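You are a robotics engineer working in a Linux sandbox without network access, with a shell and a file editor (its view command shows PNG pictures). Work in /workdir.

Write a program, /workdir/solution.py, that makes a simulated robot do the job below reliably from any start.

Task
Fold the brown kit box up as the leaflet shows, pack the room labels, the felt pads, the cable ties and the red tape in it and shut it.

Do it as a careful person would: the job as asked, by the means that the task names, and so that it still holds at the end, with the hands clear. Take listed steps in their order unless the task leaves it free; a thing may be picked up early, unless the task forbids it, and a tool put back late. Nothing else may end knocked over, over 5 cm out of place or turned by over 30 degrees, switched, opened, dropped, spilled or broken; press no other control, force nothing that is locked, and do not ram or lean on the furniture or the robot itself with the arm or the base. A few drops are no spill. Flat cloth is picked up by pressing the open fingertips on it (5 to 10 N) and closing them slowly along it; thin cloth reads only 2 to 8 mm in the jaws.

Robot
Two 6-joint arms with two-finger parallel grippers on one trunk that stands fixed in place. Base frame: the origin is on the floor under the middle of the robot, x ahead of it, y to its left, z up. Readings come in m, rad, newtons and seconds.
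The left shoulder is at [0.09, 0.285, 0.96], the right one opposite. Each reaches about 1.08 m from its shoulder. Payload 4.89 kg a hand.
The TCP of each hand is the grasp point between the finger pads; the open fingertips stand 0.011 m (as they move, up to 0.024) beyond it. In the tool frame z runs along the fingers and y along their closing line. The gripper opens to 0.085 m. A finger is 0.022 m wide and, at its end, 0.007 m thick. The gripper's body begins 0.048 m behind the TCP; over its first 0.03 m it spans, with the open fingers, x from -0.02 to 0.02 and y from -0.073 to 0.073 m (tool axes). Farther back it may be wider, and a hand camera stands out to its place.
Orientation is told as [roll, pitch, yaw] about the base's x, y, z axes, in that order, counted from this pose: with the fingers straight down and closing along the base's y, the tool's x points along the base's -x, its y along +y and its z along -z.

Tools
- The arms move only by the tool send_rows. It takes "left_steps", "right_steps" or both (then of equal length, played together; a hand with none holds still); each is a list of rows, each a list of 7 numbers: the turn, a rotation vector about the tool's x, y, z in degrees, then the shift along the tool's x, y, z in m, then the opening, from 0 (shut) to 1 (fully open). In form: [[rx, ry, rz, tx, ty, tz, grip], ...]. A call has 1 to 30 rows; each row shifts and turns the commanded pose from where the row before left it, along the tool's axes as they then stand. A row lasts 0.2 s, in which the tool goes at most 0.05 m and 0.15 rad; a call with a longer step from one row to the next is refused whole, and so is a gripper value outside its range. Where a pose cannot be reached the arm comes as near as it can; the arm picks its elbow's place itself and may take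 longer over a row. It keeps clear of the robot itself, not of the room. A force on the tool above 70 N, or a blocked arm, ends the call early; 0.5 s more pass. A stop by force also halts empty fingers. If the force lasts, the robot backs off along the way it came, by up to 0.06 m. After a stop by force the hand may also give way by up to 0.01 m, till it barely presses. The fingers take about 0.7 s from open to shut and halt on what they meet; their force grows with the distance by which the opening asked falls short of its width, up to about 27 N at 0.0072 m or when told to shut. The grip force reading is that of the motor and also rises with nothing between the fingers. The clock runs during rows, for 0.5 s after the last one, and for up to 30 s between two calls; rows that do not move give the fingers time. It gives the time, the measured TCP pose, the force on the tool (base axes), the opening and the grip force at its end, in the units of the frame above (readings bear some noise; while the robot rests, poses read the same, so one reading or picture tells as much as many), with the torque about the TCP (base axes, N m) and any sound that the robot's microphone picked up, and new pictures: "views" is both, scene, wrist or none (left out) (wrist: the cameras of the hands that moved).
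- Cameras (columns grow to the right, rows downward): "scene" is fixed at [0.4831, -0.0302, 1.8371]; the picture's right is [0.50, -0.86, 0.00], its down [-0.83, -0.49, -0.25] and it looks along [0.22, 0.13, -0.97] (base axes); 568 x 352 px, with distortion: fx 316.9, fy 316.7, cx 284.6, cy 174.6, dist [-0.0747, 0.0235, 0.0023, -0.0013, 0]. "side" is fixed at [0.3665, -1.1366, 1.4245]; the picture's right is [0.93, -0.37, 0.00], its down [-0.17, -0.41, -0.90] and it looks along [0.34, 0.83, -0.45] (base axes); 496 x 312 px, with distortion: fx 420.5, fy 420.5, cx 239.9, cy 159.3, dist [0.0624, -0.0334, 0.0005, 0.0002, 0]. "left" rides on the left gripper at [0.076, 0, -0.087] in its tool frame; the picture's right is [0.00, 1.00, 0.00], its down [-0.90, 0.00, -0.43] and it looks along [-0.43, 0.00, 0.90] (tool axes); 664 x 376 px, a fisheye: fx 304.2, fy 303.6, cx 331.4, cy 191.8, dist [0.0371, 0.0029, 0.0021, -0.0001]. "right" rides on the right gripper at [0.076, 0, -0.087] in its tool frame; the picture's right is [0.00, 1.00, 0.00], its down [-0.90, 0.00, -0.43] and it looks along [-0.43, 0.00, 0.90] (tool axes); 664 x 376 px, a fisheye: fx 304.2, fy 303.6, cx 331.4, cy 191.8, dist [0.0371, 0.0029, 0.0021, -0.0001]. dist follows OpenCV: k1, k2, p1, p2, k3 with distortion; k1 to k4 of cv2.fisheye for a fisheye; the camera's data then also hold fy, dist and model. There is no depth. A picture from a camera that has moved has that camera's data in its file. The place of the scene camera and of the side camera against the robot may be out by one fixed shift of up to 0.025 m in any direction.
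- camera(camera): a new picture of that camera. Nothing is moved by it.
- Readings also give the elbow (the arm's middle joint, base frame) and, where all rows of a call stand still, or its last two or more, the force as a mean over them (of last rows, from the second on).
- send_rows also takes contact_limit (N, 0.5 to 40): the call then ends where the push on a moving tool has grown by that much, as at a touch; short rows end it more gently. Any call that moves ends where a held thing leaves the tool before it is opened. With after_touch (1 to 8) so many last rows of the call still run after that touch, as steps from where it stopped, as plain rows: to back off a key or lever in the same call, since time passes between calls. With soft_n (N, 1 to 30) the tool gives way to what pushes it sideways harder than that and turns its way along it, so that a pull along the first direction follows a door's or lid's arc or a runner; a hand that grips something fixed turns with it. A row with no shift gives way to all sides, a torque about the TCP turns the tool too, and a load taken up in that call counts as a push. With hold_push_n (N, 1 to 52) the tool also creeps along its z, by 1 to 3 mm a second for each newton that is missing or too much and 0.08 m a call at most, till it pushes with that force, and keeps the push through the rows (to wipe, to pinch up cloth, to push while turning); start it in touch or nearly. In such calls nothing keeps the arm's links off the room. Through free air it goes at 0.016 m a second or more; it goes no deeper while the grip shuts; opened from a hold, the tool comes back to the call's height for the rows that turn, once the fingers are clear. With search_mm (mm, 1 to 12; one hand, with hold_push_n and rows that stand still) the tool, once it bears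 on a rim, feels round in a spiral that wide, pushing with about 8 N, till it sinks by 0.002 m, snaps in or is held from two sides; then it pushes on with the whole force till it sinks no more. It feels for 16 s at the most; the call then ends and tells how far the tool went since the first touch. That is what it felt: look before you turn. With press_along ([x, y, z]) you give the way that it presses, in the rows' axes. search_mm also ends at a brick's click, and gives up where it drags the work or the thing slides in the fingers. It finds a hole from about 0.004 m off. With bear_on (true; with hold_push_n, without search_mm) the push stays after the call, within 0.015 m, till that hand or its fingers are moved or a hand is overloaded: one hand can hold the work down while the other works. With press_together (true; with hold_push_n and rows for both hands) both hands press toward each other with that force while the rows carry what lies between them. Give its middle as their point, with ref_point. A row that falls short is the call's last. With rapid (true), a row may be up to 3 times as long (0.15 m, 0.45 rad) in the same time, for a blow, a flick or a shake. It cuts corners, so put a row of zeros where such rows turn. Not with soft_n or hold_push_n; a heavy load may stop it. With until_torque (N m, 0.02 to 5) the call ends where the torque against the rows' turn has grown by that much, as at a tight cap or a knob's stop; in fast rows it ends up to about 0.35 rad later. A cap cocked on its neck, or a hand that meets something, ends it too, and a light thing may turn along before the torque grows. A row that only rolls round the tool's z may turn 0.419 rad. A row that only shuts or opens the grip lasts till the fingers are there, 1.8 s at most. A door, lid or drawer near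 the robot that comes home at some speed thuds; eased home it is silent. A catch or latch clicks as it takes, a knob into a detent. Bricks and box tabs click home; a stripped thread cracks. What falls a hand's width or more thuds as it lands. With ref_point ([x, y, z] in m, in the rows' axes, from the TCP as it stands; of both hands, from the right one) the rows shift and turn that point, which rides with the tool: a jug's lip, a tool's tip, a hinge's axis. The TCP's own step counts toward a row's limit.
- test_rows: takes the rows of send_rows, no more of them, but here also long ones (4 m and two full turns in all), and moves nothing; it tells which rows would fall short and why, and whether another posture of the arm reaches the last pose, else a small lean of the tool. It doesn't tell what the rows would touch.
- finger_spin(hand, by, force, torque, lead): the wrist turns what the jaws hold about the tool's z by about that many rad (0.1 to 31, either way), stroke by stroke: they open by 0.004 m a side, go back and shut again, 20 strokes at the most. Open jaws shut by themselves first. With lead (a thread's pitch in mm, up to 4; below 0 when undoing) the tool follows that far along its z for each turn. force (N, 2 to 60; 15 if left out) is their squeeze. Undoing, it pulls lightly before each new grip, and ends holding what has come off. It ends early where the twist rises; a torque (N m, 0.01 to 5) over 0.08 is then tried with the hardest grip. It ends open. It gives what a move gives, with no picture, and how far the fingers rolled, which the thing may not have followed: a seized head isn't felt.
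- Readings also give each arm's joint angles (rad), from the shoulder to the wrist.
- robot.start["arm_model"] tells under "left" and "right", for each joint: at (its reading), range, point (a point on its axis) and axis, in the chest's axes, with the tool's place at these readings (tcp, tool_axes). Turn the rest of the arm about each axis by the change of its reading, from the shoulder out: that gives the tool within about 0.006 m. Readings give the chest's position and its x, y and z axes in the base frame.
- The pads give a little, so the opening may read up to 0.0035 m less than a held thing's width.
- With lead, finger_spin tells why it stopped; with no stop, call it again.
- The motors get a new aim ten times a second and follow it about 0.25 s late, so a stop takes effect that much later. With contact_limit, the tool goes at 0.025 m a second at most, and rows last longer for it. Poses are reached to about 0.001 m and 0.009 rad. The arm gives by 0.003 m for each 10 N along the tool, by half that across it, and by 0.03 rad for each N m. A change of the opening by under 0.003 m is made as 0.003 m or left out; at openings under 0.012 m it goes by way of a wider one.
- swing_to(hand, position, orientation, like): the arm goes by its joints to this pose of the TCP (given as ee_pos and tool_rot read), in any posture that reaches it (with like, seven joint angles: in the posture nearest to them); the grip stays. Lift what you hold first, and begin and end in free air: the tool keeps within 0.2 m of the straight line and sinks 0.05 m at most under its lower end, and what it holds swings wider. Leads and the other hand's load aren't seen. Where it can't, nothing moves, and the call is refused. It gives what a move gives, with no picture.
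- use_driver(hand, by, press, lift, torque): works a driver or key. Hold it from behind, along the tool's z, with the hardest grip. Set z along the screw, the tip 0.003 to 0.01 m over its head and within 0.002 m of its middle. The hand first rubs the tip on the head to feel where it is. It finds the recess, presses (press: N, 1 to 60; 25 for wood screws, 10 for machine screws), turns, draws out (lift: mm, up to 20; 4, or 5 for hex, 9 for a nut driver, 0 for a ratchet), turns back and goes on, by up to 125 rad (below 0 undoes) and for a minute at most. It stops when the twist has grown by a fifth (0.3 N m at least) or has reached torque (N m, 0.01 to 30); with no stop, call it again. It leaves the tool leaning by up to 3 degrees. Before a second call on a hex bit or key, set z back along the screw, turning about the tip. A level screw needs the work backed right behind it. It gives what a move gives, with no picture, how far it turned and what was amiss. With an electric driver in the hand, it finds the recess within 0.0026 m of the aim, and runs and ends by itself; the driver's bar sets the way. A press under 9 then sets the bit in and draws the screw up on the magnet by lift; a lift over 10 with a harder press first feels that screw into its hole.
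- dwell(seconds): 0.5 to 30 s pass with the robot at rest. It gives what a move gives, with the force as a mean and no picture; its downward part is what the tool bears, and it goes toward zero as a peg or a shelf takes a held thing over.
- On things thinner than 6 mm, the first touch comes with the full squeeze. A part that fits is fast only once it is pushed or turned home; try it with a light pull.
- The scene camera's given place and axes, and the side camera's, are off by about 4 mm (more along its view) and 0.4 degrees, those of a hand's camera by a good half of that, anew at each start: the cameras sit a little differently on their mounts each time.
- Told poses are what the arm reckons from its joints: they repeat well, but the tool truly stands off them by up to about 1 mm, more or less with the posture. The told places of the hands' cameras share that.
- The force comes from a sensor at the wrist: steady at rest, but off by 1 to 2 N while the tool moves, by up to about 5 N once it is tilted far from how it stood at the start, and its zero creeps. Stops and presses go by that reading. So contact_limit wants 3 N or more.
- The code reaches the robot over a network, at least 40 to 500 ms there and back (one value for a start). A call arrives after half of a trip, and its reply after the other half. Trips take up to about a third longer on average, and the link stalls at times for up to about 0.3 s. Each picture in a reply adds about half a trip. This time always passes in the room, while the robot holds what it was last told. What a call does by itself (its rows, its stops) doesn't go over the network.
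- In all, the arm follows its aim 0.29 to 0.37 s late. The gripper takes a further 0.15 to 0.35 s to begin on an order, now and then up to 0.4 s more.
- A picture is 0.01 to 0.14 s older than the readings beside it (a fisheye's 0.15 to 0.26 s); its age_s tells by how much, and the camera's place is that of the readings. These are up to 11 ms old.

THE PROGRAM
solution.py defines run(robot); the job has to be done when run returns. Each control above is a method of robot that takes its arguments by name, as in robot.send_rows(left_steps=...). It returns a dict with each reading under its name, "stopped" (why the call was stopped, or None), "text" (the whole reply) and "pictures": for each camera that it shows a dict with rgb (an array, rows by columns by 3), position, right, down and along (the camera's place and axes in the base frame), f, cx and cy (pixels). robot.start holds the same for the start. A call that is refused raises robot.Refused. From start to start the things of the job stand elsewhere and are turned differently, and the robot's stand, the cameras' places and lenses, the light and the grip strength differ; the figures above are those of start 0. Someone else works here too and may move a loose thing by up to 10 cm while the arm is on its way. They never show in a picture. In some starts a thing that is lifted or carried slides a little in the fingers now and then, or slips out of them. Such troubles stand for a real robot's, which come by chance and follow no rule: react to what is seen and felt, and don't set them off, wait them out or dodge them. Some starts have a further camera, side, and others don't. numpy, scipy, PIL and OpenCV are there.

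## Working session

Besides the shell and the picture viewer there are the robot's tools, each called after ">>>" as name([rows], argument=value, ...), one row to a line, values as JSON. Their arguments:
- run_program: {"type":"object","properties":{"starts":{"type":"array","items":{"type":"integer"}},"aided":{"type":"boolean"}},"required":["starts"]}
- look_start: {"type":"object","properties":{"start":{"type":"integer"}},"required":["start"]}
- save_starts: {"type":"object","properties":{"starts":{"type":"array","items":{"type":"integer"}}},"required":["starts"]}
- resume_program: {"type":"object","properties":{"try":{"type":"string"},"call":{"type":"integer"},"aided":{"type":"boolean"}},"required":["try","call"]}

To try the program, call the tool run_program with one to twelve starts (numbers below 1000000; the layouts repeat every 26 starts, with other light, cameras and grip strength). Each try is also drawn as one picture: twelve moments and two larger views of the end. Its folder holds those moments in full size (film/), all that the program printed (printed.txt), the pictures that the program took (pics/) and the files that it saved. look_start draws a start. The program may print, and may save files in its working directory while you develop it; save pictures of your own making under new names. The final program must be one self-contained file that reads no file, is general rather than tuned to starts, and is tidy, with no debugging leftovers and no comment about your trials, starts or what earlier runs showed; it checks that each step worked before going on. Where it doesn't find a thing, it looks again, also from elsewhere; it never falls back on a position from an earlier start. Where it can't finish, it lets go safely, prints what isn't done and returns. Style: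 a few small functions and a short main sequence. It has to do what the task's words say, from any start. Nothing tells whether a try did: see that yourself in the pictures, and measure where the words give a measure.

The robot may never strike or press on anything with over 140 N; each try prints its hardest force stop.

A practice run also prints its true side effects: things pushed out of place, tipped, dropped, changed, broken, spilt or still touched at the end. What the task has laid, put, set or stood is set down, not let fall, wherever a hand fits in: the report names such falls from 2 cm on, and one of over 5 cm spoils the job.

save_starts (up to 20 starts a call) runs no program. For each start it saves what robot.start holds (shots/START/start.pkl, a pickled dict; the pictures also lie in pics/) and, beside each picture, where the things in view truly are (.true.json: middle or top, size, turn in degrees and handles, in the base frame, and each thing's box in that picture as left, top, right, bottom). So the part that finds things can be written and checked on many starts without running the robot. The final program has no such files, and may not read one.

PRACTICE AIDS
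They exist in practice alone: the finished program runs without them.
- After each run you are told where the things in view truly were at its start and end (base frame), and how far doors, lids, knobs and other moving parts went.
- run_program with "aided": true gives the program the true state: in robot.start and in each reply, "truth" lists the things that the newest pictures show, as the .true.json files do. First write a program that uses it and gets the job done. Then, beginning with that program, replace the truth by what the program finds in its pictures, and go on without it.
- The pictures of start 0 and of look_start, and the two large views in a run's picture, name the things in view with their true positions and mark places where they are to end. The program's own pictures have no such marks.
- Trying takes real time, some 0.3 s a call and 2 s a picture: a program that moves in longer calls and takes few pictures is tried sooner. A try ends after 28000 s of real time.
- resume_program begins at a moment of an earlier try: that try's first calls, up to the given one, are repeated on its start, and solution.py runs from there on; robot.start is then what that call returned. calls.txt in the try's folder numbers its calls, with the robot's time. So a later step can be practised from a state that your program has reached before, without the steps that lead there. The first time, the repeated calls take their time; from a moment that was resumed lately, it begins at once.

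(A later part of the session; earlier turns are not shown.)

>>> run_program(starts=[204,206,207,212,214,216,217,220,224,228], aided=true)

```text
start 204: the program ran to its end; ended at 805 s after 292 calls; force stops 0; side effects: none; picture: runs/057_start204/film.png
truly, at the start (base frame, m): brown kit box middle [0.796, -0.082, 0.741], turned 164.0 degrees; room labels middle [0.895, 0.31, 0.753], turned -87.0 degrees; brown kit box inside top [0.795, -0.083, 0.743], turned 164.0 degrees; felt pads middle [0.828, 0.255, 0.754], turned -95.0 degrees; cable ties middle [0.7, 0.295, 0.753], turned -88.0 degrees; red tape middle [0.767, 0.32, 0.753], turned -90.0 degrees; brown kit box right back ear middle [0.645, -0.155, 0.741], turned to 0.0 degrees (shut 90.0, open 0.0); brown kit box right side middle [0.677, -0.046, 0.741], turned to 0.0 degrees (shut 90.0, open 0.0); brown kit box right lid wing middle [0.623, -0.267, 0.741], turned to 0.0 degrees (shut 90.0, open 0.0); brown kit box right front ear middle [0.709, 0.061, 0.741], turned to -0.0 degrees (shut 90.0, open 0.0); brown kit box back wall middle [0.764, -0.191, 0.741], turned to -0.0 degrees (shut 90.0, open 0.0); brown kit box lid middle [0.733, -0.296, 0.741], turned to 0.0 degrees (shut 90.0, open 0.0)
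truly, at the end (base frame, m): brown kit box middle [0.713, -0.04, 0.741], turned 179.0 degrees; room labels middle [0.673, -0.069, 0.752], turned -1.0 degrees; brown kit box inside top [0.713, -0.042, 0.743], turned 179.0 degrees; felt pads middle [0.75, -0.068, 0.753], turned -1.0 degrees; cable ties middle [0.674, -0.012, 0.752], turned -1.0 degrees; red tape middle [0.749, -0.007, 0.752], turned -118.0 degrees; brown kit box right lid wing middle [0.621, -0.042, 0.775], turned to 91.0 degrees (shut 90.0, open 0.0); brown kit box right side middle [0.616, -0.038, 0.769], turned to 89.3 degrees (shut 90.0, open 0.0); brown kit box lid middle [0.713, -0.047, 0.796], turned to 92.4 degrees (shut 90.0, open 0.0); brown kit box wall top middle [0.714, 0.044, 0.797], turned to 88.7 degrees (shut 90.0, open 0.0); brown kit box right front ear middle [0.647, 0.045, 0.769], turned to 89.6 degrees (shut 90.0, open 0.0); brown kit box lid flap middle [0.714, 0.036, 0.773], turned to 86.1 degrees (shut 90.0, open 0.0); brown kit box inner wall middle [0.714, 0.04, 0.77], turned to 91.8 degrees (shut 90.0, open 0.0); brown kit box front wall middle [0.714, 0.047, 0.769], turned to 89.5 degrees (shut 90.0, open 0.0); brown kit box right back ear middle [0.644, -0.122, 0.769], turned to 89.5 degrees (shut 90.0, open 0.0); brown kit box back wall middle [0.711, -0.128, 0.769], turned to 87.7 degrees (shut 90.0, open 0.0)
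truly, parts that move: brown kit box right back ear turns from 90 (shut) to 0 (open) degrees: 0 at the start, -27.9 to 146.1 on the way, 89.5 at the end; brown kit box right side turns from 90 (shut) to 0 (open) degrees: 0 at the start, 0 to 146.7 on the way, 89.3 at the end; brown kit box right lid wing turns from 90 (shut) to 0 (open) degrees: 0 at the start, 0 to 153.7 on the way, 91 at the end; brown kit box right front ear turns from 90 (shut) to 0 (open) degrees: -0 at the start, -27.9 to 147.8 on the way, 89.6 at the end; brown kit box back wall turns from 90 (shut) to 0 (open) degrees: -0 at the start, -0 to 90.5 on the way, 87.7 at the end; brown kit box lid turns from 90 (shut) to 0 (open) degrees: 0 at the start, -0.9 to 92.5 on the way, 92.4 at the end; brown kit box lid flap turns from 90 (shut) to 0 (open) degrees: 0 at the start, -1.6 to 104.8 on the way, 86.1 at the end; brown kit box left lid wing turns from 90 (shut) to 0 (open) degrees: 0 at the start, 0 to 152.4 on the way, 90.3 at the end
The box is folded, packed and shut.

start 206: the program ran to its end; ended at 1094 s after 383 calls; force stops 0; side effects: none; picture: runs/057_start206/film.png
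truly, at the start (base frame, m): brown kit box middle [0.464, -0.622, 0.741], turned 123.0 degrees; room labels middle [0.81, -0.403, 0.753], turned -127.0 degrees; brown kit box inside top [0.463, -0.623, 0.743], turned 123.0 degrees; felt pads middle [0.724, -0.402, 0.754], turned -135.0 degrees; cable ties middle [0.652, -0.289, 0.753], turned -128.0 degrees; red tape middle [0.719, -0.313, 0.753], turned -130.0 degrees; brown kit box right side middle [0.396, -0.518, 0.741], turned to 0.0 degrees (shut 90.0, open 0.0); brown kit box right front ear middle [0.49, -0.457, 0.741], turned to -0.0 degrees (shut 90.0, open 0.0); brown kit box front wall middle [0.56, -0.56, 0.741], turned to -0.0 degrees (shut 90.0, open 0.0); brown kit box wall top middle [0.585, -0.543, 0.741], turned to -0.0 degrees (shut 90.0, open 0.0); brown kit box right back ear middle [0.302, -0.58, 0.741], turned to 0.0 degrees (shut 90.0, open 0.0); brown kit box inner wall middle [0.611, -0.526, 0.741], turned to -0.0 degrees (shut 90.0, open 0.0); brown kit box back wall middle [0.368, -0.685, 0.741], turned to -0.0 degrees (shut 90.0, open 0.0); brown kit box left side middle [0.532, -0.726, 0.741], turned to 0.0 degrees (shut 90.0, open 0.0); brown kit box left front ear middle [0.626, -0.664, 0.741], turned to -0.0 degrees (shut 90.0, open 0.0); brown kit box left back ear middle [0.438, -0.788, 0.741], turned to 0.0 degrees (shut 90.0, open 0.0)
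truly, at the end (base frame, m): brown kit box middle [0.532, -0.479, 0.741], turned 136.0 degrees; room labels middle [0.484, -0.474, 0.752], turned 136.0 degrees; brown kit box inside top [0.53, -0.481, 0.743], turned 136.0 degrees; felt pads middle [0.54, -0.525, 0.753], turned 136.0 degrees; cable ties middle [0.524, -0.431, 0.752], turned 136.0 degrees; red tape middle [0.58, -0.48, 0.752], turned 86.0 degrees; brown kit box right lid wing middle [0.463, -0.418, 0.774], turned to 90.1 degrees (shut 90.0, open 0.0); brown kit box wall top middle [0.59, -0.419, 0.797], turned to 87.6 degrees (shut 90.0, open 0.0); brown kit box right side middle [0.462, -0.412, 0.769], turned to 89.4 degrees (shut 90.0, open 0.0); brown kit box lid middle [0.527, -0.484, 0.796], turned to 92.7 degrees (shut 90.0, open 0.0); brown kit box right front ear middle [0.541, -0.373, 0.769], turned to 89.6 degrees (shut 90.0, open 0.0); brown kit box lid flap middle [0.584, -0.425, 0.772], turned to 85.8 degrees (shut 90.0, open 0.0); brown kit box inner wall middle [0.587, -0.422, 0.77], turned to 92.9 degrees (shut 90.0, open 0.0); brown kit box front wall middle [0.592, -0.417, 0.769], turned to 89.5 degrees (shut 90.0, open 0.0); brown kit box right back ear middle [0.425, -0.492, 0.769], turned to 89.5 degrees (shut 90.0, open 0.0); brown kit box back wall middle [0.471, -0.542, 0.769], turned to 87.7 degrees (shut 90.0, open 0.0)
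truly, parts that move: brown kit box right side turns from 90 (shut) to 0 (open) degrees: 0 at the start, 0 to 147 on the way, 89.4 at the end; brown kit box right front ear turns from 90 (shut) to 0 (open) degrees: -0 at the start, -28.1 to 148.5 on the way, 89.6 at the end; brown kit box front wall turns from 90 (shut) to 0 (open) degrees: -0 at the start, -0.1 to 90.5 on the way, 89.5 at the end; brown kit box wall top turns from 90 (shut) to 0 (open) degrees: -0 at the start, -1.5 to 89.9 on the way, 87.6 at the end; brown kit box right back ear turns from 90 (shut) to 0 (open) degrees: 0 at the start, -28.1 to 147.3 on the way, 89.5 at the end; brown kit box inner wall turns from 90 (shut) to 0 (open) degrees: -0 at the start, -0 to 123.2 on the way, 92.9 at the end; brown kit box back wall turns from 90 (shut) to 0 (open) degrees: -0 at the start, -0.3 to 90.5 on the way, 87.7 at the end; brown kit box left side turns from 90 (shut) to 0 (open) degrees: 0 at the start, 0 to 145.3 on the way, 89.9 at the end
pack felt pads: the felt pads is not between the fingers
The box is folded, packed and shut.

start 207: the program ran to its end; ended at 892 s after 297 calls; force stops 0; side effects: none; picture: runs/057_start207/film.png
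truly, at the start (base frame, m): brown kit box middle [0.808, -0.068, 0.741], turned 154.0 degrees; room labels middle [0.781, 0.25, 0.753], turned -166.0 degrees; brown kit box inside top [0.808, -0.069, 0.743], turned 154.0 degrees; felt pads middle [0.714, 0.305, 0.754], turned -174.0 degrees; cable ties middle [0.729, 0.439, 0.753], turned -167.0 degrees; red tape middle [0.766, 0.378, 0.753], turned -169.0 degrees; goods tray middle [0.738, 0.339, 0.746], turned -169.0 degrees; brown kit box right back ear middle [0.648, -0.116, 0.741], turned to 0.0 degrees (shut 90.0, open 0.0); brown kit box right lid wing middle [0.608, -0.223, 0.741], turned to 0.0 degrees (shut 90.0, open 0.0); brown kit box right side middle [0.696, -0.014, 0.741], turned to 0.0 degrees (shut 90.0, open 0.0); brown kit box back wall middle [0.759, -0.171, 0.741], turned to -0.0 degrees (shut 90.0, open 0.0); brown kit box lid middle [0.712, -0.269, 0.741], turned to 0.0 degrees (shut 90.0, open 0.0); brown kit box right front ear middle [0.745, 0.087, 0.741], turned to -0.0 degrees (shut 90.0, open 0.0); brown kit box lid flap middle [0.667, -0.363, 0.741], turned to 0.0 degrees (shut 90.0, open 0.0)
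truly, at the end (base frame, m): brown kit box middle [0.709, -0.042, 0.741], turned 179.0 degrees; room labels middle [0.668, -0.07, 0.752], turned 179.0 degrees; brown kit box inside top [0.709, -0.044, 0.743], turned 179.0 degrees; felt pads middle [0.748, -0.07, 0.753], turned 179.0 degrees; cable ties middle [0.67, -0.012, 0.752], turned 179.0 degrees; red tape middle [0.745, -0.008, 0.752], turned 52.0 degrees; brown kit box right lid wing middle [0.617, -0.044, 0.775], turned to 90.5 degrees (shut 90.0, open 0.0); brown kit box wall top middle [0.71, 0.042, 0.797], turned to 89.6 degrees (shut 90.0, open 0.0); brown kit box right side middle [0.612, -0.041, 0.769], turned to 89.3 degrees (shut 90.0, open 0.0); brown kit box lid middle [0.709, -0.049, 0.796], turned to 92.4 degrees (shut 90.0, open 0.0); brown kit box right front ear middle [0.642, 0.042, 0.769], turned to 89.6 degrees (shut 90.0, open 0.0); brown kit box lid flap middle [0.71, 0.034, 0.773], turned to 86.1 degrees (shut 90.0, open 0.0); brown kit box inner wall middle [0.71, 0.038, 0.769], turned to 90.9 degrees (shut 90.0, open 0.0); brown kit box front wall middle [0.71, 0.045, 0.769], turned to 89.5 degrees (shut 90.0, open 0.0); brown kit box right back ear middle [0.64, -0.124, 0.769], turned to 89.5 degrees (shut 90.0, open 0.0); brown kit box back wall middle [0.707, -0.13, 0.769], turned to 87.7 degrees (shut 90.0, open 0.0)
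truly, parts that move: brown kit box right back ear turns from 90 (shut) to 0 (open) degrees: 0 at the start, -27.9 to 146.9 on the way, 89.5 at the end; brown kit box right lid wing turns from 90 (shut) to 0 (open) degrees: 0 at the start, 0 to 152.8 on the way, 90.5 at the end; brown kit box right side turns from 90 (shut) to 0 (open) degrees: 0 at the start, 0 to 146.7 on the way, 89.3 at the end; brown kit box back wall turns from 90 (shut) to 0 (open) degrees: -0 at the start, -0 to 90.5 on the way, 87.7 at the end; brown kit box lid turns from 90 (shut) to 0 (open) degrees: 0 at the start, -1.1 to 92.5 on the way, 92.4 at the end; brown kit box right front ear turns from 90 (shut) to 0 (open) degrees: -0 at the start, -27.9 to 146.6 on the way, 89.6 at the end; brown kit box lid flap turns from 90 (shut) to 0 (open) degrees: 0 at the start, -0.8 to 108.4 on the way, 86.1 at the end; brown kit box left lid wing turns from 90 (shut) to 0 (open) degrees: 0 at the start, 0 to 150.9 on the way, 89.5 at the end
The box is folded, packed and shut.

start 212: the program ran to its end; ended at 905 s after 294 calls; force stops 0; side effects: none; picture: runs/057_start212/film.png
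truly, at the start (base frame, m): brown kit box middle [0.788, -0.102, 0.741], turned -156.0 degrees; room labels middle [0.889, 0.337, 0.753], turned -93.0 degrees; brown kit box inside top [0.789, -0.104, 0.743], turned -156.0 degrees; felt pads middle [0.816, 0.289, 0.754], turned -101.0 degrees; cable ties middle [0.693, 0.341, 0.753], turned -94.0 degrees; red tape middle [0.762, 0.359, 0.753], turned -96.0 degrees; brown kit box right front ear middle [0.629, -0.05, 0.741], turned to -0.0 degrees (shut 90.0, open 0.0); brown kit box right side middle [0.675, -0.153, 0.741], turned to 0.0 degrees (shut 90.0, open 0.0)
truly, at the end (base frame, m): brown kit box middle [0.712, -0.037, 0.741], turned 179.0 degrees; room labels middle [0.672, -0.065, 0.752], turned -1.0 degrees; brown kit box inside top [0.712, -0.038, 0.743], turned 179.0 degrees; felt pads middle [0.749, -0.064, 0.753], turned 179.0 degrees; cable ties middle [0.676, -0.008, 0.752], turned -1.0 degrees; red tape middle [0.747, -0.004, 0.752], turned 114.0 degrees; brown kit box right lid wing middle [0.62, -0.039, 0.775], turned to 90.2 degrees (shut 90.0, open 0.0); brown kit box right side middle [0.615, -0.036, 0.769], turned to 89.3 degrees (shut 90.0, open 0.0); brown kit box wall top middle [0.712, 0.047, 0.797], turned to 89.1 degrees (shut 90.0, open 0.0); brown kit box lid middle [0.712, -0.044, 0.796], turned to 92.5 degrees (shut 90.0, open 0.0); brown kit box right front ear middle [0.645, 0.048, 0.769], turned to 89.6 degrees (shut 90.0, open 0.0); brown kit box lid flap middle [0.712, 0.039, 0.773], turned to 86.1 degrees (shut 90.0, open 0.0); brown kit box inner wall middle [0.712, 0.044, 0.77], turned to 91.3 degrees (shut 90.0, open 0.0); brown kit box front wall middle [0.712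, 0.05, 0.769], turned to 89.5 degrees (shut 90.0, open 0.0); brown kit box right back ear middle [0.643, -0.119, 0.769], turned to 89.5 degrees (shut 90.0, open 0.0); brown kit box back wall middle [0.711, -0.124, 0.769], turned to 87.7 degrees (shut 90.0, open 0.0)
truly, parts that move: brown kit box right front ear turns from 90 (shut) to 0 (open) degrees: -0 at the start, -27.1 to 146.9 on the way, 89.6 at the end; brown kit box right side turns from 90 (shut) to 0 (open) degrees: 0 at the start, 0 to 146 on the way, 89.3 at the end; brown kit box right back ear turns from 90 (shut) to 0 (open) degrees: 0 at the start, -27.1 to 146.8 on the way, 89.5 at the end; brown kit box right lid wing turns from 90 (shut) to 0 (open) degrees: 0 at the start, 0 to 151.9 on the way, 90.2 at the end; brown kit box lid turns from 90 (shut) to 0 (open) degrees: 0 at the start, -0.9 to 92.5 on the way, 92.5 at the end; brown kit box back wall turns from 90 (shut) to 0 (open) degrees: -0 at the start, -0.2 to 90.5 on the way, 87.7 at the end; brown kit box lid flap turns from 90 (shut) to 0 (open) degrees: 0 at the start, -0.6 to 110.5 on the way, 86.1 at the end; brown kit box left back ear turns from 90 (shut) to 0 (open) degrees: 0 at the start, -22.8 to 146.4 on the way, 89.5 at the end
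The box is folded, packed and shut.

start 214: the program ran to its end; ended at 781 s after 283 calls; force stops 0; side effects: sundries tray was pushed out of place; picture: runs/057_start214/film.png
truly, at the start (base frame, m): brown kit box middle [0.823, -0.036, 0.741], turned 156.0 degrees; room labels middle [0.702, 0.484, 0.753], turned 11.0 degrees; brown kit box inside top [0.823, -0.037, 0.743], turned 156.0 degrees; felt pads middle [0.765, 0.425, 0.754], turned 3.0 degrees; cable ties middle [0.743, 0.293, 0.753], turned 10.0 degrees; red tape middle [0.709, 0.356, 0.753], turned 8.0 degrees; brown kit box right back ear middle [0.664, -0.089, 0.741], turned to 0.0 degrees (shut 90.0, open 0.0); brown kit box right lid wing middle [0.628, -0.198, 0.741], turned to 0.0 degrees (shut 90.0, open 0.0); brown kit box right side middle [0.71, 0.014, 0.741], turned to 0.0 degrees (shut 90.0, open 0.0); goods tray middle [0.739, 0.393, 0.746], turned 8.0 degrees; brown kit box back wall middle [0.777, -0.141, 0.741], turned to -0.0 degrees (shut 90.0, open 0.0); brown kit box right front ear middle [0.755, 0.117, 0.741], turned to -0.0 degrees (shut 90.0, open 0.0); brown kit box lid middle [0.733, -0.24, 0.741], turned to 0.0 degrees (shut 90.0, open 0.0); brown kit box lid flap middle [0.691, -0.336, 0.741], turned to 0.0 degrees (shut 90.0, open 0.0); brown kit box front wall middle [0.869, 0.069, 0.741], turned to -0.0 degrees (shut 90.0, open 0.0)
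truly, at the end (base frame, m): brown kit box middle [0.706, -0.035, 0.741], turned 180.0 degrees; room labels middle [0.696, 0.555, 0.753], turned 9.0 degrees; brown kit box inside top [0.706, -0.037, 0.743], turned 180.0 degrees; felt pads middle [0.748, -0.063, 0.753], turned 0.0 degrees; cable ties middle [0.742, 0.352, 0.753], turned 12.0 degrees; red tape middle [0.741, -0.002, 0.752], turned -15.0 degrees; goods tray middle [0.736, 0.453, 0.746], turned 9.0 degrees; brown kit box lid flap middle [0.705, -0.237, 0.938], turned to 57.7 degrees (shut 90.0, open 0.0); brown kit box right lid wing middle [0.614, -0.188, 0.862], turned to 91.2 degrees (shut 90.0, open 0.0); brown kit box lid middle [0.705, -0.205, 0.848], turned to 17.1 degrees (shut 90.0, open 0.0); brown kit box left lid wing middle [0.797, -0.189, 0.862], turned to 90.6 degrees (shut 90.0, open 0.0); brown kit box right back ear middle [0.638, -0.12, 0.769], turned to 85.7 degrees (shut 90.0, open 0.0); brown kit box back wall middle [0.706, -0.142, 0.76], turned to 41.7 degrees (shut 90.0, open 0.0); brown kit box left back ear middle [0.773, -0.121, 0.769], turned to 85.6 degrees (shut 90.0, open 0.0); brown kit box right side middle [0.609, -0.034, 0.769], turned to 89.2 degrees (shut 90.0, open 0.0)
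truly, parts that move: brown kit box right back ear turns from 90 (shut) to 0 (open) degrees: 0 at the start, -27 to 147.3 on the way, 85.7 at the end; brown kit box right lid wing turns from 90 (shut) to 0 (open) degrees: 0 at the start, 0 to 152.9 on the way, 91.2 at the end; brown kit box right side turns from 90 (shut) to 0 (open) degrees: 0 at the start, 0 to 146 on the way, 89.2 at the end; brown kit box back wall turns from 90 (shut) to 0 (open) degrees: -0 at the start, -0.1 to 85.7 on the way, 41.7 at the end; brown kit box right front ear turns from 90 (shut) to 0 (open) degrees: -0 at the start, -27 to 148.3 on the way, 89.6 at the end; brown kit box lid turns from 90 (shut) to 0 (open) degrees: 0 at the start, -1.4 to 36.7 on the way, 17.1 at the end; brown kit box lid flap turns from 90 (shut) to 0 (open) degrees: 0 at the start, -0.5 to 107.6 on the way, 57.7 at the end; brown kit box front wall turns from 90 (shut) to 0 (open) degrees: -0 at the start, -0.1 to 90.7 on the way, 89.5 at the end
pack room labels: the room labels is not between the fingers
pack room labels: the room labels is not between the fingers
pack room labels: the room labels is not between the fingers
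pack room labels: the room labels is not between the fingers
Not done: pack room labels, and the steps after it.

start 216: the program ran to its end; ended at 839 s after 297 calls; force stops 0; side effects: none; picture: runs/057_start216/film.png
truly, at the start (base frame, m): brown kit box middle [0.805, -0.023, 0.741], turned 165.0 degrees; room labels middle [0.895, 0.31, 0.753], turned -87.0 degrees; brown kit box inside top [0.804, -0.025, 0.743], turned 165.0 degrees; felt pads middle [0.828, 0.255, 0.754], turned -95.0 degrees; cable ties middle [0.7, 0.295, 0.753], turned -88.0 degrees; red tape middle [0.767, 0.32, 0.753], turned -90.0 degrees; brown kit box right lid wing middle [0.635, -0.212, 0.741], turned to 0.0 degrees (shut 90.0, open 0.0); brown kit box right back ear middle [0.655, -0.099, 0.741], turned to 0.0 degrees (shut 90.0, open 0.0); brown kit box lid middle [0.746, -0.239, 0.741], turned to 0.0 degrees (shut 90.0, open 0.0); brown kit box back wall middle [0.774, -0.133, 0.741], turned to -0.0 degrees (shut 90.0, open 0.0); brown kit box lid flap middle [0.718, -0.339, 0.741], turned to 0.0 degrees (shut 90.0, open 0.0); brown kit box right side middle [0.685, 0.01, 0.741], turned to 0.0 degrees (shut 90.0, open 0.0); brown kit box left lid wing middle [0.854, -0.272, 0.741], turned to 0.0 degrees (shut 90.0, open 0.0); brown kit box left back ear middle [0.894, -0.165, 0.741], turned to 0.0 degrees (shut 90.0, open 0.0)
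truly, at the end (base frame, m): brown kit box middle [0.711, -0.04, 0.741], turned 180.0 degrees; room labels middle [0.672, -0.069, 0.752], turned -1.0 degrees; brown kit box inside top [0.711, -0.042, 0.743], turned 180.0 degrees; felt pads middle [0.749, -0.068, 0.753], turned -1.0 degrees; cable ties middle [0.674, -0.011, 0.752], turned 0.0 degrees; red tape middle [0.745, -0.007, 0.752], turned -139.0 degrees; brown kit box right lid wing middle [0.619, -0.043, 0.775], turned to 90.5 degrees (shut 90.0, open 0.0); brown kit box wall top middle [0.711, 0.043, 0.797], turned to 89.1 degrees (shut 90.0, open 0.0); brown kit box right side middle [0.614, -0.04, 0.769], turned to 89.3 degrees (shut 90.0, open 0.0); brown kit box lid middle [0.711, -0.047, 0.796], turned to 92.4 degrees (shut 90.0, open 0.0); brown kit box right front ear middle [0.643, 0.044, 0.769], turned to 89.6 degrees (shut 90.0, open 0.0); brown kit box lid flap middle [0.711, 0.036, 0.773], turned to 86.1 degrees (shut 90.0, open 0.0); brown kit box inner wall middle [0.711, 0.04, 0.77], turned to 91.3 degrees (shut 90.0, open 0.0); brown kit box front wall middle [0.711, 0.047, 0.769], turned to 89.5 degrees (shut 90.0, open 0.0); brown kit box right back ear middle [0.643, -0.123, 0.769], turned to 89.5 degrees (shut 90.0, open 0.0); brown kit box back wall middle [0.71, -0.128, 0.769], turned to 87.7 degrees (shut 90.0, open 0.0)
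truly, parts that move: brown kit box right lid wing turns from 90 (shut) to 0 (open) degrees: 0 at the start, 0 to 152.8 on the way, 90.5 at the end; brown kit box right back ear turns from 90 (shut) to 0 (open) degrees: 0 at the start, -27.9 to 146.8 on the way, 89.5 at the end; brown kit box lid turns from 90 (shut) to 0 (open) degrees: 0 at the start, -1.1 to 92.5 on the way, 92.4 at the end; brown kit box back wall turns from 90 (shut) to 0 (open) degrees: -0 at the start, -0.3 to 90.4 on the way, 87.7 at the end; brown kit box lid flap turns from 90 (shut) to 0 (open) degrees: 0 at the start, -2.8 to 108.8 on the way, 86.1 at the end; brown kit box right side turns from 90 (shut) to 0 (open) degrees: 0 at the start, 0 to 146.4 on the way, 89.3 at the end; brown kit box left lid wing turns from 90 (shut) to 0 (open) degrees: 0 at the start, 0 to 152.3 on the way, 90.3 at the end; brown kit box left back ear turns from 90 (shut) to 0 (open) degrees: 0 at the start, -26.9 to 146.2 on the way, 89.5 at the end
The box is folded, packed and shut.

start 217: the program ran to its end; ended at 954 s after 315 calls; force stops 0; side effects: none; picture: runs/057_start217/film.png
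truly, at the start (base frame, m): brown kit box middle [0.829, -0.036, 0.741], turned 145.0 degrees; room labels middle [0.869, 0.396, 0.753], turned -90.0 degrees; brown kit box inside top [0.828, -0.037, 0.743], turned 145.0 degrees; felt pads middle [0.799, 0.345, 0.754], turned -98.0 degrees; cable ties middle [0.674, 0.392, 0.753], turned -91.0 degrees; red tape middle [0.742, 0.413, 0.753], turned -93.0 degrees; brown kit box right back ear middle [0.663, -0.057, 0.741], turned to 0.0 degrees (shut 90.0, open 0.0); brown kit box right lid wing middle [0.606, -0.156, 0.741], turned to 0.0 degrees (shut 90.0, open 0.0); brown kit box right side middle [0.727, 0.035, 0.741], turned to 0.0 degrees (shut 90.0, open 0.0); brown kit box back wall middle [0.763, -0.129, 0.741], turned to -0.0 degrees (shut 90.0, open 0.0); brown kit box lid middle [0.701, -0.219, 0.741], turned to 0.0 degrees (shut 90.0, open 0.0); brown kit box lid flap middle [0.641, -0.304, 0.741], turned to 0.0 degrees (shut 90.0, open 0.0); brown kit box right front ear middle [0.792, 0.128, 0.741], turned to -0.0 degrees (shut 90.0, open 0.0); goods tray middle [0.773, 0.377, 0.746], turned -93.0 degrees; brown kit box left lid wing middle [0.791, -0.287, 0.741], turned to 0.0 degrees (shut 90.0, open 0.0); brown kit box left back ear middle [0.866, -0.199, 0.741], turned to 0.0 degrees (shut 90.0, open 0.0)
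truly, at the end (base frame, m): brown kit box middle [0.711, -0.045, 0.741], turned 180.0 degrees; room labels middle [0.671, -0.073, 0.752], turned 0.0 degrees; brown kit box inside top [0.711, -0.046, 0.743], turned 180.0 degrees; felt pads middle [0.752, -0.071, 0.753], turned 179.0 degrees; cable ties middle [0.673, -0.015, 0.752], turned 1.0 degrees; red tape middle [0.746, -0.01, 0.752], turned 122.0 degrees; brown kit box right lid wing middle [0.619, -0.048, 0.775], turned to 90.3 degrees (shut 90.0, open 0.0); brown kit box wall top middle [0.712, 0.039, 0.797], turned to 88.7 degrees (shut 90.0, open 0.0); brown kit box lid middle [0.711, -0.052, 0.796], turned to 92.4 degrees (shut 90.0, open 0.0); brown kit box right side middle [0.614, -0.044, 0.769], turned to 89.3 degrees (shut 90.0, open 0.0); brown kit box right front ear middle [0.644, 0.039, 0.769], turned to 89.6 degrees (shut 90.0, open 0.0); brown kit box lid flap middle [0.712, 0.031, 0.773], turned to 86.1 degrees (shut 90.0, open 0.0); brown kit box inner wall middle [0.712, 0.036, 0.77], turned to 91.7 degrees (shut 90.0, open 0.0); brown kit box front wall middle [0.712, 0.042, 0.769], turned to 89.5 degrees (shut 90.0, open 0.0); brown kit box right back ear middle [0.643, -0.128, 0.769], turned to 89.5 degrees (shut 90.0, open 0.0); brown kit box back wall middle [0.71, -0.132, 0.769], turned to 87.7 degrees (shut 90.0, open 0.0)
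truly, parts that move: brown kit box right back ear turns from 90 (shut) to 0 (open) degrees: 0 at the start, -26.9 to 146.3 on the way, 89.5 at the end; brown kit box right lid wing turns from 90 (shut) to 0 (open) degrees: 0 at the start, 0 to 152.3 on the way, 90.3 at the end; brown kit box right side turns from 90 (shut) to 0 (open) degrees: 0 at the start, 0 to 146 on the way, 89.3 at the end; brown kit box back wall turns from 90 (shut) to 0 (open) degrees: -0 at the start, -0.1 to 90.5 on the way, 87.7 at the end; brown kit box lid turns from 90 (shut) to 0 (open) degrees: 0 at the start, -1.5 to 92.5 on the way, 92.4 at the end; brown kit box lid flap turns from 90 (shut) to 0 (open) degrees: 0 at the start, -0.7 to 103 on the way, 86.1 at the end; brown kit box right front ear turns from 90 (shut) to 0 (open) degrees: -0 at the start, -27 to 146.7 on the way, 89.6 at the end; brown kit box left lid wing turns from 90 (shut) to 0 (open) degrees: 0 at the start, 0 to 152.8 on the way, 90.6 at the end
pack cable ties: the cable ties is not between the fingers
The box is folded, packed and shut.

start 220: the program ran to its end; ended at 840 s after 309 calls; force stops 0; side effects: none; picture: runs/057_start220/film.png
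truly, at the start (base frame, m): brown kit box middle [0.803, 0.038, 0.741], turned 179.0 degrees; room labels middle [0.792, 0.48, 0.753], turned 1.0 degrees; brown kit box inside top [0.803, 0.036, 0.743], turned 179.0 degrees; felt pads middle [0.844, 0.411, 0.754], turned -7.0 degrees; cable ties middle [0.799, 0.285, 0.753], turned 0.0 degrees; red tape middle [0.776, 0.353, 0.753], turned -2.0 degrees; brown kit box right back ear middle [0.676, -0.072, 0.741], turned to 0.0 degrees (shut 90.0, open 0.0); brown kit box right side middle [0.679, 0.04, 0.741], turned to 0.0 degrees (shut 90.0, open 0.0); brown kit box right front ear middle [0.682, 0.153, 0.741], turned to -0.0 degrees (shut 90.0, open 0.0); brown kit box right lid wing middle [0.684, -0.187, 0.741], turned to 0.0 degrees (shut 90.0, open 0.0); brown kit box back wall middle [0.8, -0.077, 0.741], turned to -0.0 degrees (shut 90.0, open 0.0); goods tray middle [0.813, 0.385, 0.746], turned -2.0 degrees; brown kit box lid middle [0.798, -0.186, 0.741], turned to 0.0 degrees (shut 90.0, open 0.0); brown kit box front wall middle [0.806, 0.152, 0.741], turned to -0.0 degrees (shut 90.0, open 0.0); brown kit box wall top middle [0.806, 0.183, 0.741], turned to -0.0 degrees (shut 90.0, open 0.0)
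truly, at the end (base frame, m): brown kit box middle [0.733, -0.039, 0.741], turned 179.0 degrees; room labels middle [0.692, -0.069, 0.752], turned -1.0 degrees; brown kit box inside top [0.733, -0.041, 0.743], turned 179.0 degrees; felt pads middle [0.77, -0.067, 0.753], turned -1.0 degrees; cable ties middle [0.695, -0.01, 0.752], turned -1.0 degrees; red tape middle [0.767, -0.006, 0.752], turned -48.0 degrees; brown kit box right lid wing middle [0.64, -0.042, 0.775], turned to 89.8 degrees (shut 90.0, open 0.0); brown kit box wall top middle [0.733, 0.045, 0.797], turned to 88.8 degrees (shut 90.0, open 0.0); brown kit box right side middle [0.636, -0.038, 0.769], turned to 89.3 degrees (shut 90.0, open 0.0); brown kit box lid middle [0.732, -0.046, 0.796], turned to 92.5 degrees (shut 90.0, open 0.0); brown kit box right front ear middle [0.666, 0.045, 0.769], turned to 89.6 degrees (shut 90.0, open 0.0); brown kit box lid flap middle [0.733, 0.037, 0.773], turned to 86.1 degrees (shut 90.0, open 0.0); brown kit box inner wall middle [0.733, 0.041, 0.77], turned to 91.6 degrees (shut 90.0, open 0.0); brown kit box front wall middle [0.733, 0.048, 0.769], turned to 89.5 degrees (shut 90.0, open 0.0); brown kit box right back ear middle [0.664, -0.122, 0.769], turned to 89.5 degrees (shut 90.0, open 0.0); brown kit box back wall middle [0.732, -0.127, 0.769], turned to 87.7 degrees (shut 90.0, open 0.0)
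truly, parts that move: brown kit box right back ear turns from 90 (shut) to 0 (open) degrees: 0 at the start, -27.9 to 146.7 on the way, 89.5 at the end; brown kit box right side turns from 90 (shut) to 0 (open) degrees: 0 at the start, 0 to 146.7 on the way, 89.3 at the end; brown kit box right front ear turns from 90 (shut) to 0 (open) degrees: -0 at the start, -27.9 to 147.7 on the way, 89.6 at the end; brown kit box right lid wing turns from 90 (shut) to 0 (open) degrees: 0 at the start, 0 to 151.4 on the way, 89.8 at the end; brown kit box back wall turns from 90 (shut) to 0 (open) degrees: -0 at the start, -0 to 90.5 on the way, 87.7 at the end; brown kit box lid turns from 90 (shut) to 0 (open) degrees: 0 at the start, -1 to 92.5 on the way, 92.5 at the end; brown kit box front wall turns from 90 (shut) to 0 (open) degrees: -0 at the start, -0.1 to 90.7 on the way, 89.5 at the end; brown kit box wall top turns from 90 (shut) to 0 (open) degrees: -0 at the start, -1.9 to 91 on the way, 88.8 at the end
The box is folded, packed and shut.

start 224: the program ran to its end; ended at 829 s after 293 calls; force stops 0; side effects: none; picture: runs/057_start224/film.png
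truly, at the start (base frame, m): brown kit box middle [0.788, -0.033, 0.741], turned 164.0 degrees; room labels middle [0.777, 0.51, 0.753], turned -10.0 degrees; brown kit box inside top [0.787, -0.034, 0.743], turned 164.0 degrees; felt pads middle [0.815, 0.432, 0.754], turned -18.0 degrees; cable ties middle [0.746, 0.317, 0.753], turned -11.0 degrees; red tape middle [0.737, 0.388, 0.753], turned -13.0 degrees; brown kit box right back ear middle [0.637, -0.106, 0.741], turned to 0.0 degrees (shut 90.0, open 0.0); brown kit box right side middle [0.669, 0.002, 0.741], turned to -0.0 degrees (shut 90.0, open 0.0); brown kit box right lid wing middle [0.615, -0.218, 0.741], turned to 0.0 degrees (shut 90.0, open 0.0); brown kit box right front ear middle [0.7, 0.11, 0.741], turned to -0.0 degrees (shut 90.0, open 0.0); brown kit box back wall middle [0.756, -0.142, 0.741], turned to -0.0 degrees (shut 90.0, open 0.0); goods tray middle [0.779, 0.412, 0.746], turned -13.0 degrees; brown kit box lid middle [0.725, -0.247, 0.741], turned to -0.0 degrees (shut 90.0, open 0.0); brown kit box front wall middle [0.82, 0.077, 0.741], turned to -0.0 degrees (shut 90.0, open 0.0); brown kit box wall top middle [0.829, 0.107, 0.741], turned to -0.0 degrees (shut 90.0, open 0.0); brown kit box inner wall middle [0.837, 0.136, 0.741], turned to -0.0 degrees (shut 90.0, open 0.0)
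truly, at the end (base frame, m): brown kit box middle [0.733, -0.036, 0.741], turned 180.0 degrees; room labels middle [0.693, -0.065, 0.752], turned 0.0 degrees; brown kit box inside top [0.733, -0.037, 0.743], turned 180.0 degrees; felt pads middle [0.776, -0.062, 0.753], turned 0.0 degrees; cable ties middle [0.695, -0.006, 0.752], turned 0.0 degrees; red tape middle [0.768, -0.003, 0.752], turned -22.0 degrees; brown kit box right lid wing middle [0.641, -0.039, 0.775], turned to 90.2 degrees (shut 90.0, open 0.0); brown kit box wall top middle [0.733, 0.048, 0.797], turned to 88.7 degrees (shut 90.0, open 0.0); brown kit box right side middle [0.636, -0.035, 0.769], turned to 89.3 degrees (shut 90.0, open 0.0); brown kit box lid middle [0.733, -0.043, 0.796], turned to 92.4 degrees (shut 90.0, open 0.0); brown kit box right front ear middle [0.666, 0.048, 0.769], turned to 89.6 degrees (shut 90.0, open 0.0); brown kit box lid flap middle [0.733, 0.04, 0.773], turned to 86.1 degrees (shut 90.0, open 0.0); brown kit box inner wall middle [0.733, 0.045, 0.77], turned to 91.7 degrees (shut 90.0, open 0.0); brown kit box front wall middle [0.733, 0.051, 0.769], turned to 89.5 degrees (shut 90.0, open 0.0); brown kit box right back ear middle [0.665, -0.119, 0.769], turned to 89.5 degrees (shut 90.0, open 0.0); brown kit box back wall middle [0.732, -0.123, 0.769], turned to 87.7 degrees (shut 90.0, open 0.0)
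truly, parts that move: brown kit box right back ear turns from 90 (shut) to 0 (open) degrees: 0 at the start, -27.9 to 147.1 on the way, 89.5 at the end; brown kit box right side turns from 90 (shut) to 0 (open) degrees: -0 at the start, -0 to 146.6 on the way, 89.3 at the end; brown kit box right lid wing turns from 90 (shut) to 0 (open) degrees: 0 at the start, 0 to 152.2 on the way, 90.2 at the end; brown kit box right front ear turns from 90 (shut) to 0 (open) degrees: -0 at the start, -27.9 to 147.3 on the way, 89.6 at the end; brown kit box back wall turns from 90 (shut) to 0 (open) degrees: -0 at the start, -0 to 90.5 on the way, 87.7 at the end; brown kit box lid turns from 90 (shut) to 0 (open) degrees: -0 at the start, -0.9 to 92.5 on the way, 92.4 at the end; brown kit box front wall turns from 90 (shut) to 0 (open) degrees: -0 at the start, -0.1 to 90.9 on the way, 89.5 at the end; brown kit box wall top turns from 90 (shut) to 0 (open) degrees: -0 at the start, -0.3 to 90.9 on the way, 88.7 at the end
The box is folded, packed and shut.

start 228: the program ran to its end; ended at 833 s after 293 calls; force stops 0; side effects: none; picture: runs/057_start228/film.png
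truly, at the start (base frame, m): brown kit box middle [0.779, 0.016, 0.741], turned 160.0 degrees; room labels middle [0.895, 0.41, 0.753], turned -87.0 degrees; brown kit box inside top [0.779, 0.014, 0.743], turned 160.0 degrees; felt pads middle [0.828, 0.355, 0.754], turned -95.0 degrees; cable ties middle [0.7, 0.395, 0.753], turned -88.0 degrees; red tape middle [0.767, 0.42, 0.753], turned -90.0 degrees; brown kit box right back ear middle [0.625, -0.049, 0.741], turned to 0.0 degrees (shut 90.0, open 0.0); brown kit box right lid wing middle [0.597, -0.16, 0.741], turned to 0.0 degrees (shut 90.0, open 0.0); brown kit box back wall middle [0.741, -0.092, 0.741], turned to -0.0 degrees (shut 90.0, open 0.0); brown kit box lid middle [0.705, -0.195, 0.741], turned to 0.0 degrees (shut 90.0, open 0.0); brown kit box right side middle [0.662, 0.057, 0.741], turned to 0.0 degrees (shut 90.0, open 0.0); brown kit box lid flap middle [0.67, -0.293, 0.741], turned to 0.0 degrees (shut 90.0, open 0.0); goods tray middle [0.8, 0.385, 0.746], turned -90.0 degrees; brown kit box right front ear middle [0.7, 0.163, 0.741], turned to -0.0 degrees (shut 90.0, open 0.0); brown kit box left lid wing middle [0.81, -0.236, 0.741], turned to 0.0 degrees (shut 90.0, open 0.0); brown kit box left back ear middle [0.859, -0.132, 0.741], turned to 0.0 degrees (shut 90.0, open 0.0)
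truly, at the end (base frame, m): brown kit box middle [0.714, -0.043, 0.741], turned 180.0 degrees; room labels middle [0.676, -0.074, 0.752], turned 1.0 degrees; brown kit box inside top [0.714, -0.045, 0.743], turned 180.0 degrees; felt pads middle [0.755, -0.072, 0.753], turned 0.0 degrees; cable ties middle [0.676, -0.015, 0.752], turned 1.0 degrees; red tape middle [0.75, -0.009, 0.752], turned -138.0 degrees; brown kit box right lid wing middle [0.622, -0.047, 0.775], turned to 90.8 degrees (shut 90.0, open 0.0); brown kit box wall top middle [0.714, 0.04, 0.797], turned to 90.0 degrees (shut 90.0, open 0.0); brown kit box lid middle [0.714, -0.05, 0.796], turned to 92.5 degrees (shut 90.0, open 0.0); brown kit box right side middle [0.617, -0.043, 0.769], turned to 89.3 degrees (shut 90.0, open 0.0); brown kit box right front ear middle [0.647, 0.04, 0.769], turned to 89.6 degrees (shut 90.0, open 0.0); brown kit box lid flap middle [0.714, 0.032, 0.773], turned to 86.1 degrees (shut 90.0, open 0.0); brown kit box inner wall middle [0.714, 0.037, 0.769], turned to 90.4 degrees (shut 90.0, open 0.0); brown kit box front wall middle [0.714, 0.044, 0.769], turned to 89.5 degrees (shut 90.0, open 0.0); brown kit box right back ear middle [0.646, -0.127, 0.769], turned to 89.5 degrees (shut 90.0, open 0.0); brown kit box back wall middle [0.714, -0.131, 0.769], turned to 87.7 degrees (shut 90.0, open 0.0)
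truly, parts that move: brown kit box right back ear turns from 90 (shut) to 0 (open) degrees: 0 at the start, -27.9 to 147 on the way, 89.5 at the end; brown kit box right lid wing turns from 90 (shut) to 0 (open) degrees: 0 at the start, 0 to 153.2 on the way, 90.8 at the end; brown kit box back wall turns from 90 (shut) to 0 (open) degrees: -0 at the start, -0 to 90.4 on the way, 87.7 at the end; brown kit box lid turns from 90 (shut) to 0 (open) degrees: 0 at the start, -0.9 to 92.5 on the way, 92.5 at the end; brown kit box right side turns from 90 (shut) to 0 (open) degrees: 0 at the start, 0 to 146.7 on the way, 89.3 at the end; brown kit box lid flap turns from 90 (shut) to 0 (open) degrees: 0 at the start, -1.1 to 104.6 on the way, 86.1 at the end; brown kit box right front ear turns from 90 (shut) to 0 (open) degrees: -0 at the start, -27.9 to 147.9 on the way, 89.6 at the end; brown kit box left lid wing turns from 90 (shut) to 0 (open) degrees: 0 at the start, 0 to 152.7 on the way, 90.5 at the end
The box is folded, packed and shut.
```

```bash
cd /workdir; ls; ls runs | tail -15; dev/sm 057; wc -l src/*
```

```text
dev
pics
runs
shots
solution.py
src
start0
view
056_start207
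056_start208
056_start209
056_start210
056_start211
057_start204
057_start206
057_start207
057_start212
057_start214
057_start216
057_start217
057_start220
057_start224
057_start228
== runs/057_start204 292 804.9 s camera
   c195 t561 fold_flap | v28 r  err [0.6 2.9 0.1] FLAP=48/57 RBE=90/83 LBE=90/83
== runs/057_start206 383 1093.6 s camera
   c275 t817 pack felt pads | TROUBLE c280 Trouble('the felt pads is not between the fingers')
== runs/057_start207 297 891.4 s camera
   c181 t546 fold_wing left | v26 r  err [ 1.9  4.2 -0.2] FLAP=41/52 RBE=90/84 LW=92/90
   c190 t583 fold_wing right | v27 r  err [ 1.9  3.4 -0.9] FLAP=41/51 RW=100/91 RBE=90/84
   c197 t617 fold_flap | v28 r  err [2.2 4.8 0.1] FLAP=49/59 RBE=90/84
== runs/057_start212 294 904.8 s camera
   c190 t595 fold_wing right | v27 r  err [ 0.4  4.9 -0.7] FLAP=38/51 RW=92/91 LBE=90/84
   c197 t629 fold_flap | v28 r  err [ 1.2  5.8 -0.7] FLAP=46/60 LBE=90/84
== runs/057_start214 283 780.5 s send_rows
   c188 t525 fold_wing left | v26 r  err [-0.5  3.7  0.3] FLAP=40/51 RBE=90/84 LW=93/91 LBE=90/84
   c197 t560 fold_wing right | v27 r  err [ 0.2  5.  -1.8] FLAP=38/51 RW=100/91 RBE=90/84 LW=84/91 LBE=90/84
   c204 t593 fold_flap | v28 r  err [-0.3  6.2 -0.4] FLAP=44/58 RBE=90/84 LBE=90/84
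   c245 t708 pack room labels | TROUBLE c251 Trouble('the room labels is not between the fingers')
   c253 t727 pack room labels | TROUBLE c261 Trouble('the room labels is not between the fingers')
   c263 t745 pack room labels | TROUBLE c270 Trouble('the room labels is not between the fingers')
   c273 t762 pack room labels | TROUBLE c281 Trouble('the room labels is not between the fingers')
== runs/057_start216 297 838.8 s camera
   c193 t554 fold_wing right | v27 r  err [-0.1  4.9 -1.1] FLAP=39/52 RW=100/91 RBE=90/84 LBE=90/84
   c200 t586 fold_flap | v28 r  err [ 0.7  5.2 -0.3] FLAP=47/59 RBE=90/84 LBE=90/84
== runs/057_start217 315 953.6 s camera
   c260 t810 pack cable ties | TROUBLE c265 Trouble('the cable ties is not between the fingers')
== runs/057_start220 309 840.2 s camera
   c196 t530 fold_wing left | v27 r  err [-1.2  2.9  0.4] FLAP=41/52 RBE=90/84 LW=93/91
   c205 t564 fold_wing right | v28 r  err [-1.7  3.  -0.4] FLAP=39/52 RW=92/90 RBE=90/84 LBE=90/85
   c212 t596 fold_flap | v29 r  err [-0.7  3.3 -0.3] FLAP=46/57 RBE=90/84 LBE=90/85
== runs/057_start224 293 829.3 s camera
   c189 t544 fold_wing right | v27 r  err [ 1.1  2.6 -1.4] FLAP=44/52 RW=100/91 RBE=90/84 LBE=90/84
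   c196 t576 fold_flap | v28 r  err [ 0.3  3.3 -0.1] FLAP=50/58 RBE=90/84 LBE=90/84
== runs/057_start228 293 832.4 s camera
   c81 t255 fold_ear right front | v19 l  err [ 2.6  0.5 -0. ] RFE=88/86 LFE=-5/-11
   c102 t314 fold_ear left front | v20 l  err [3.2 0.4 0. ] LFE=89/85
   c112 t348 raise_front_wall | v21 l  err [2.6 0.6 0.1] FW=44/43
   c201 t592 open_lid | v30 l  err [ 2.7 -0.1  0.1] BW=32/42 LID=27/18
  147 src/a_model.py
  251 src/b_vision.py
  193 src/c_rig.py
  113 src/d_find.py
  323 src/e_fold.py
  256 src/f_pack.py
   52 src/g_main.py
 1335 total
```

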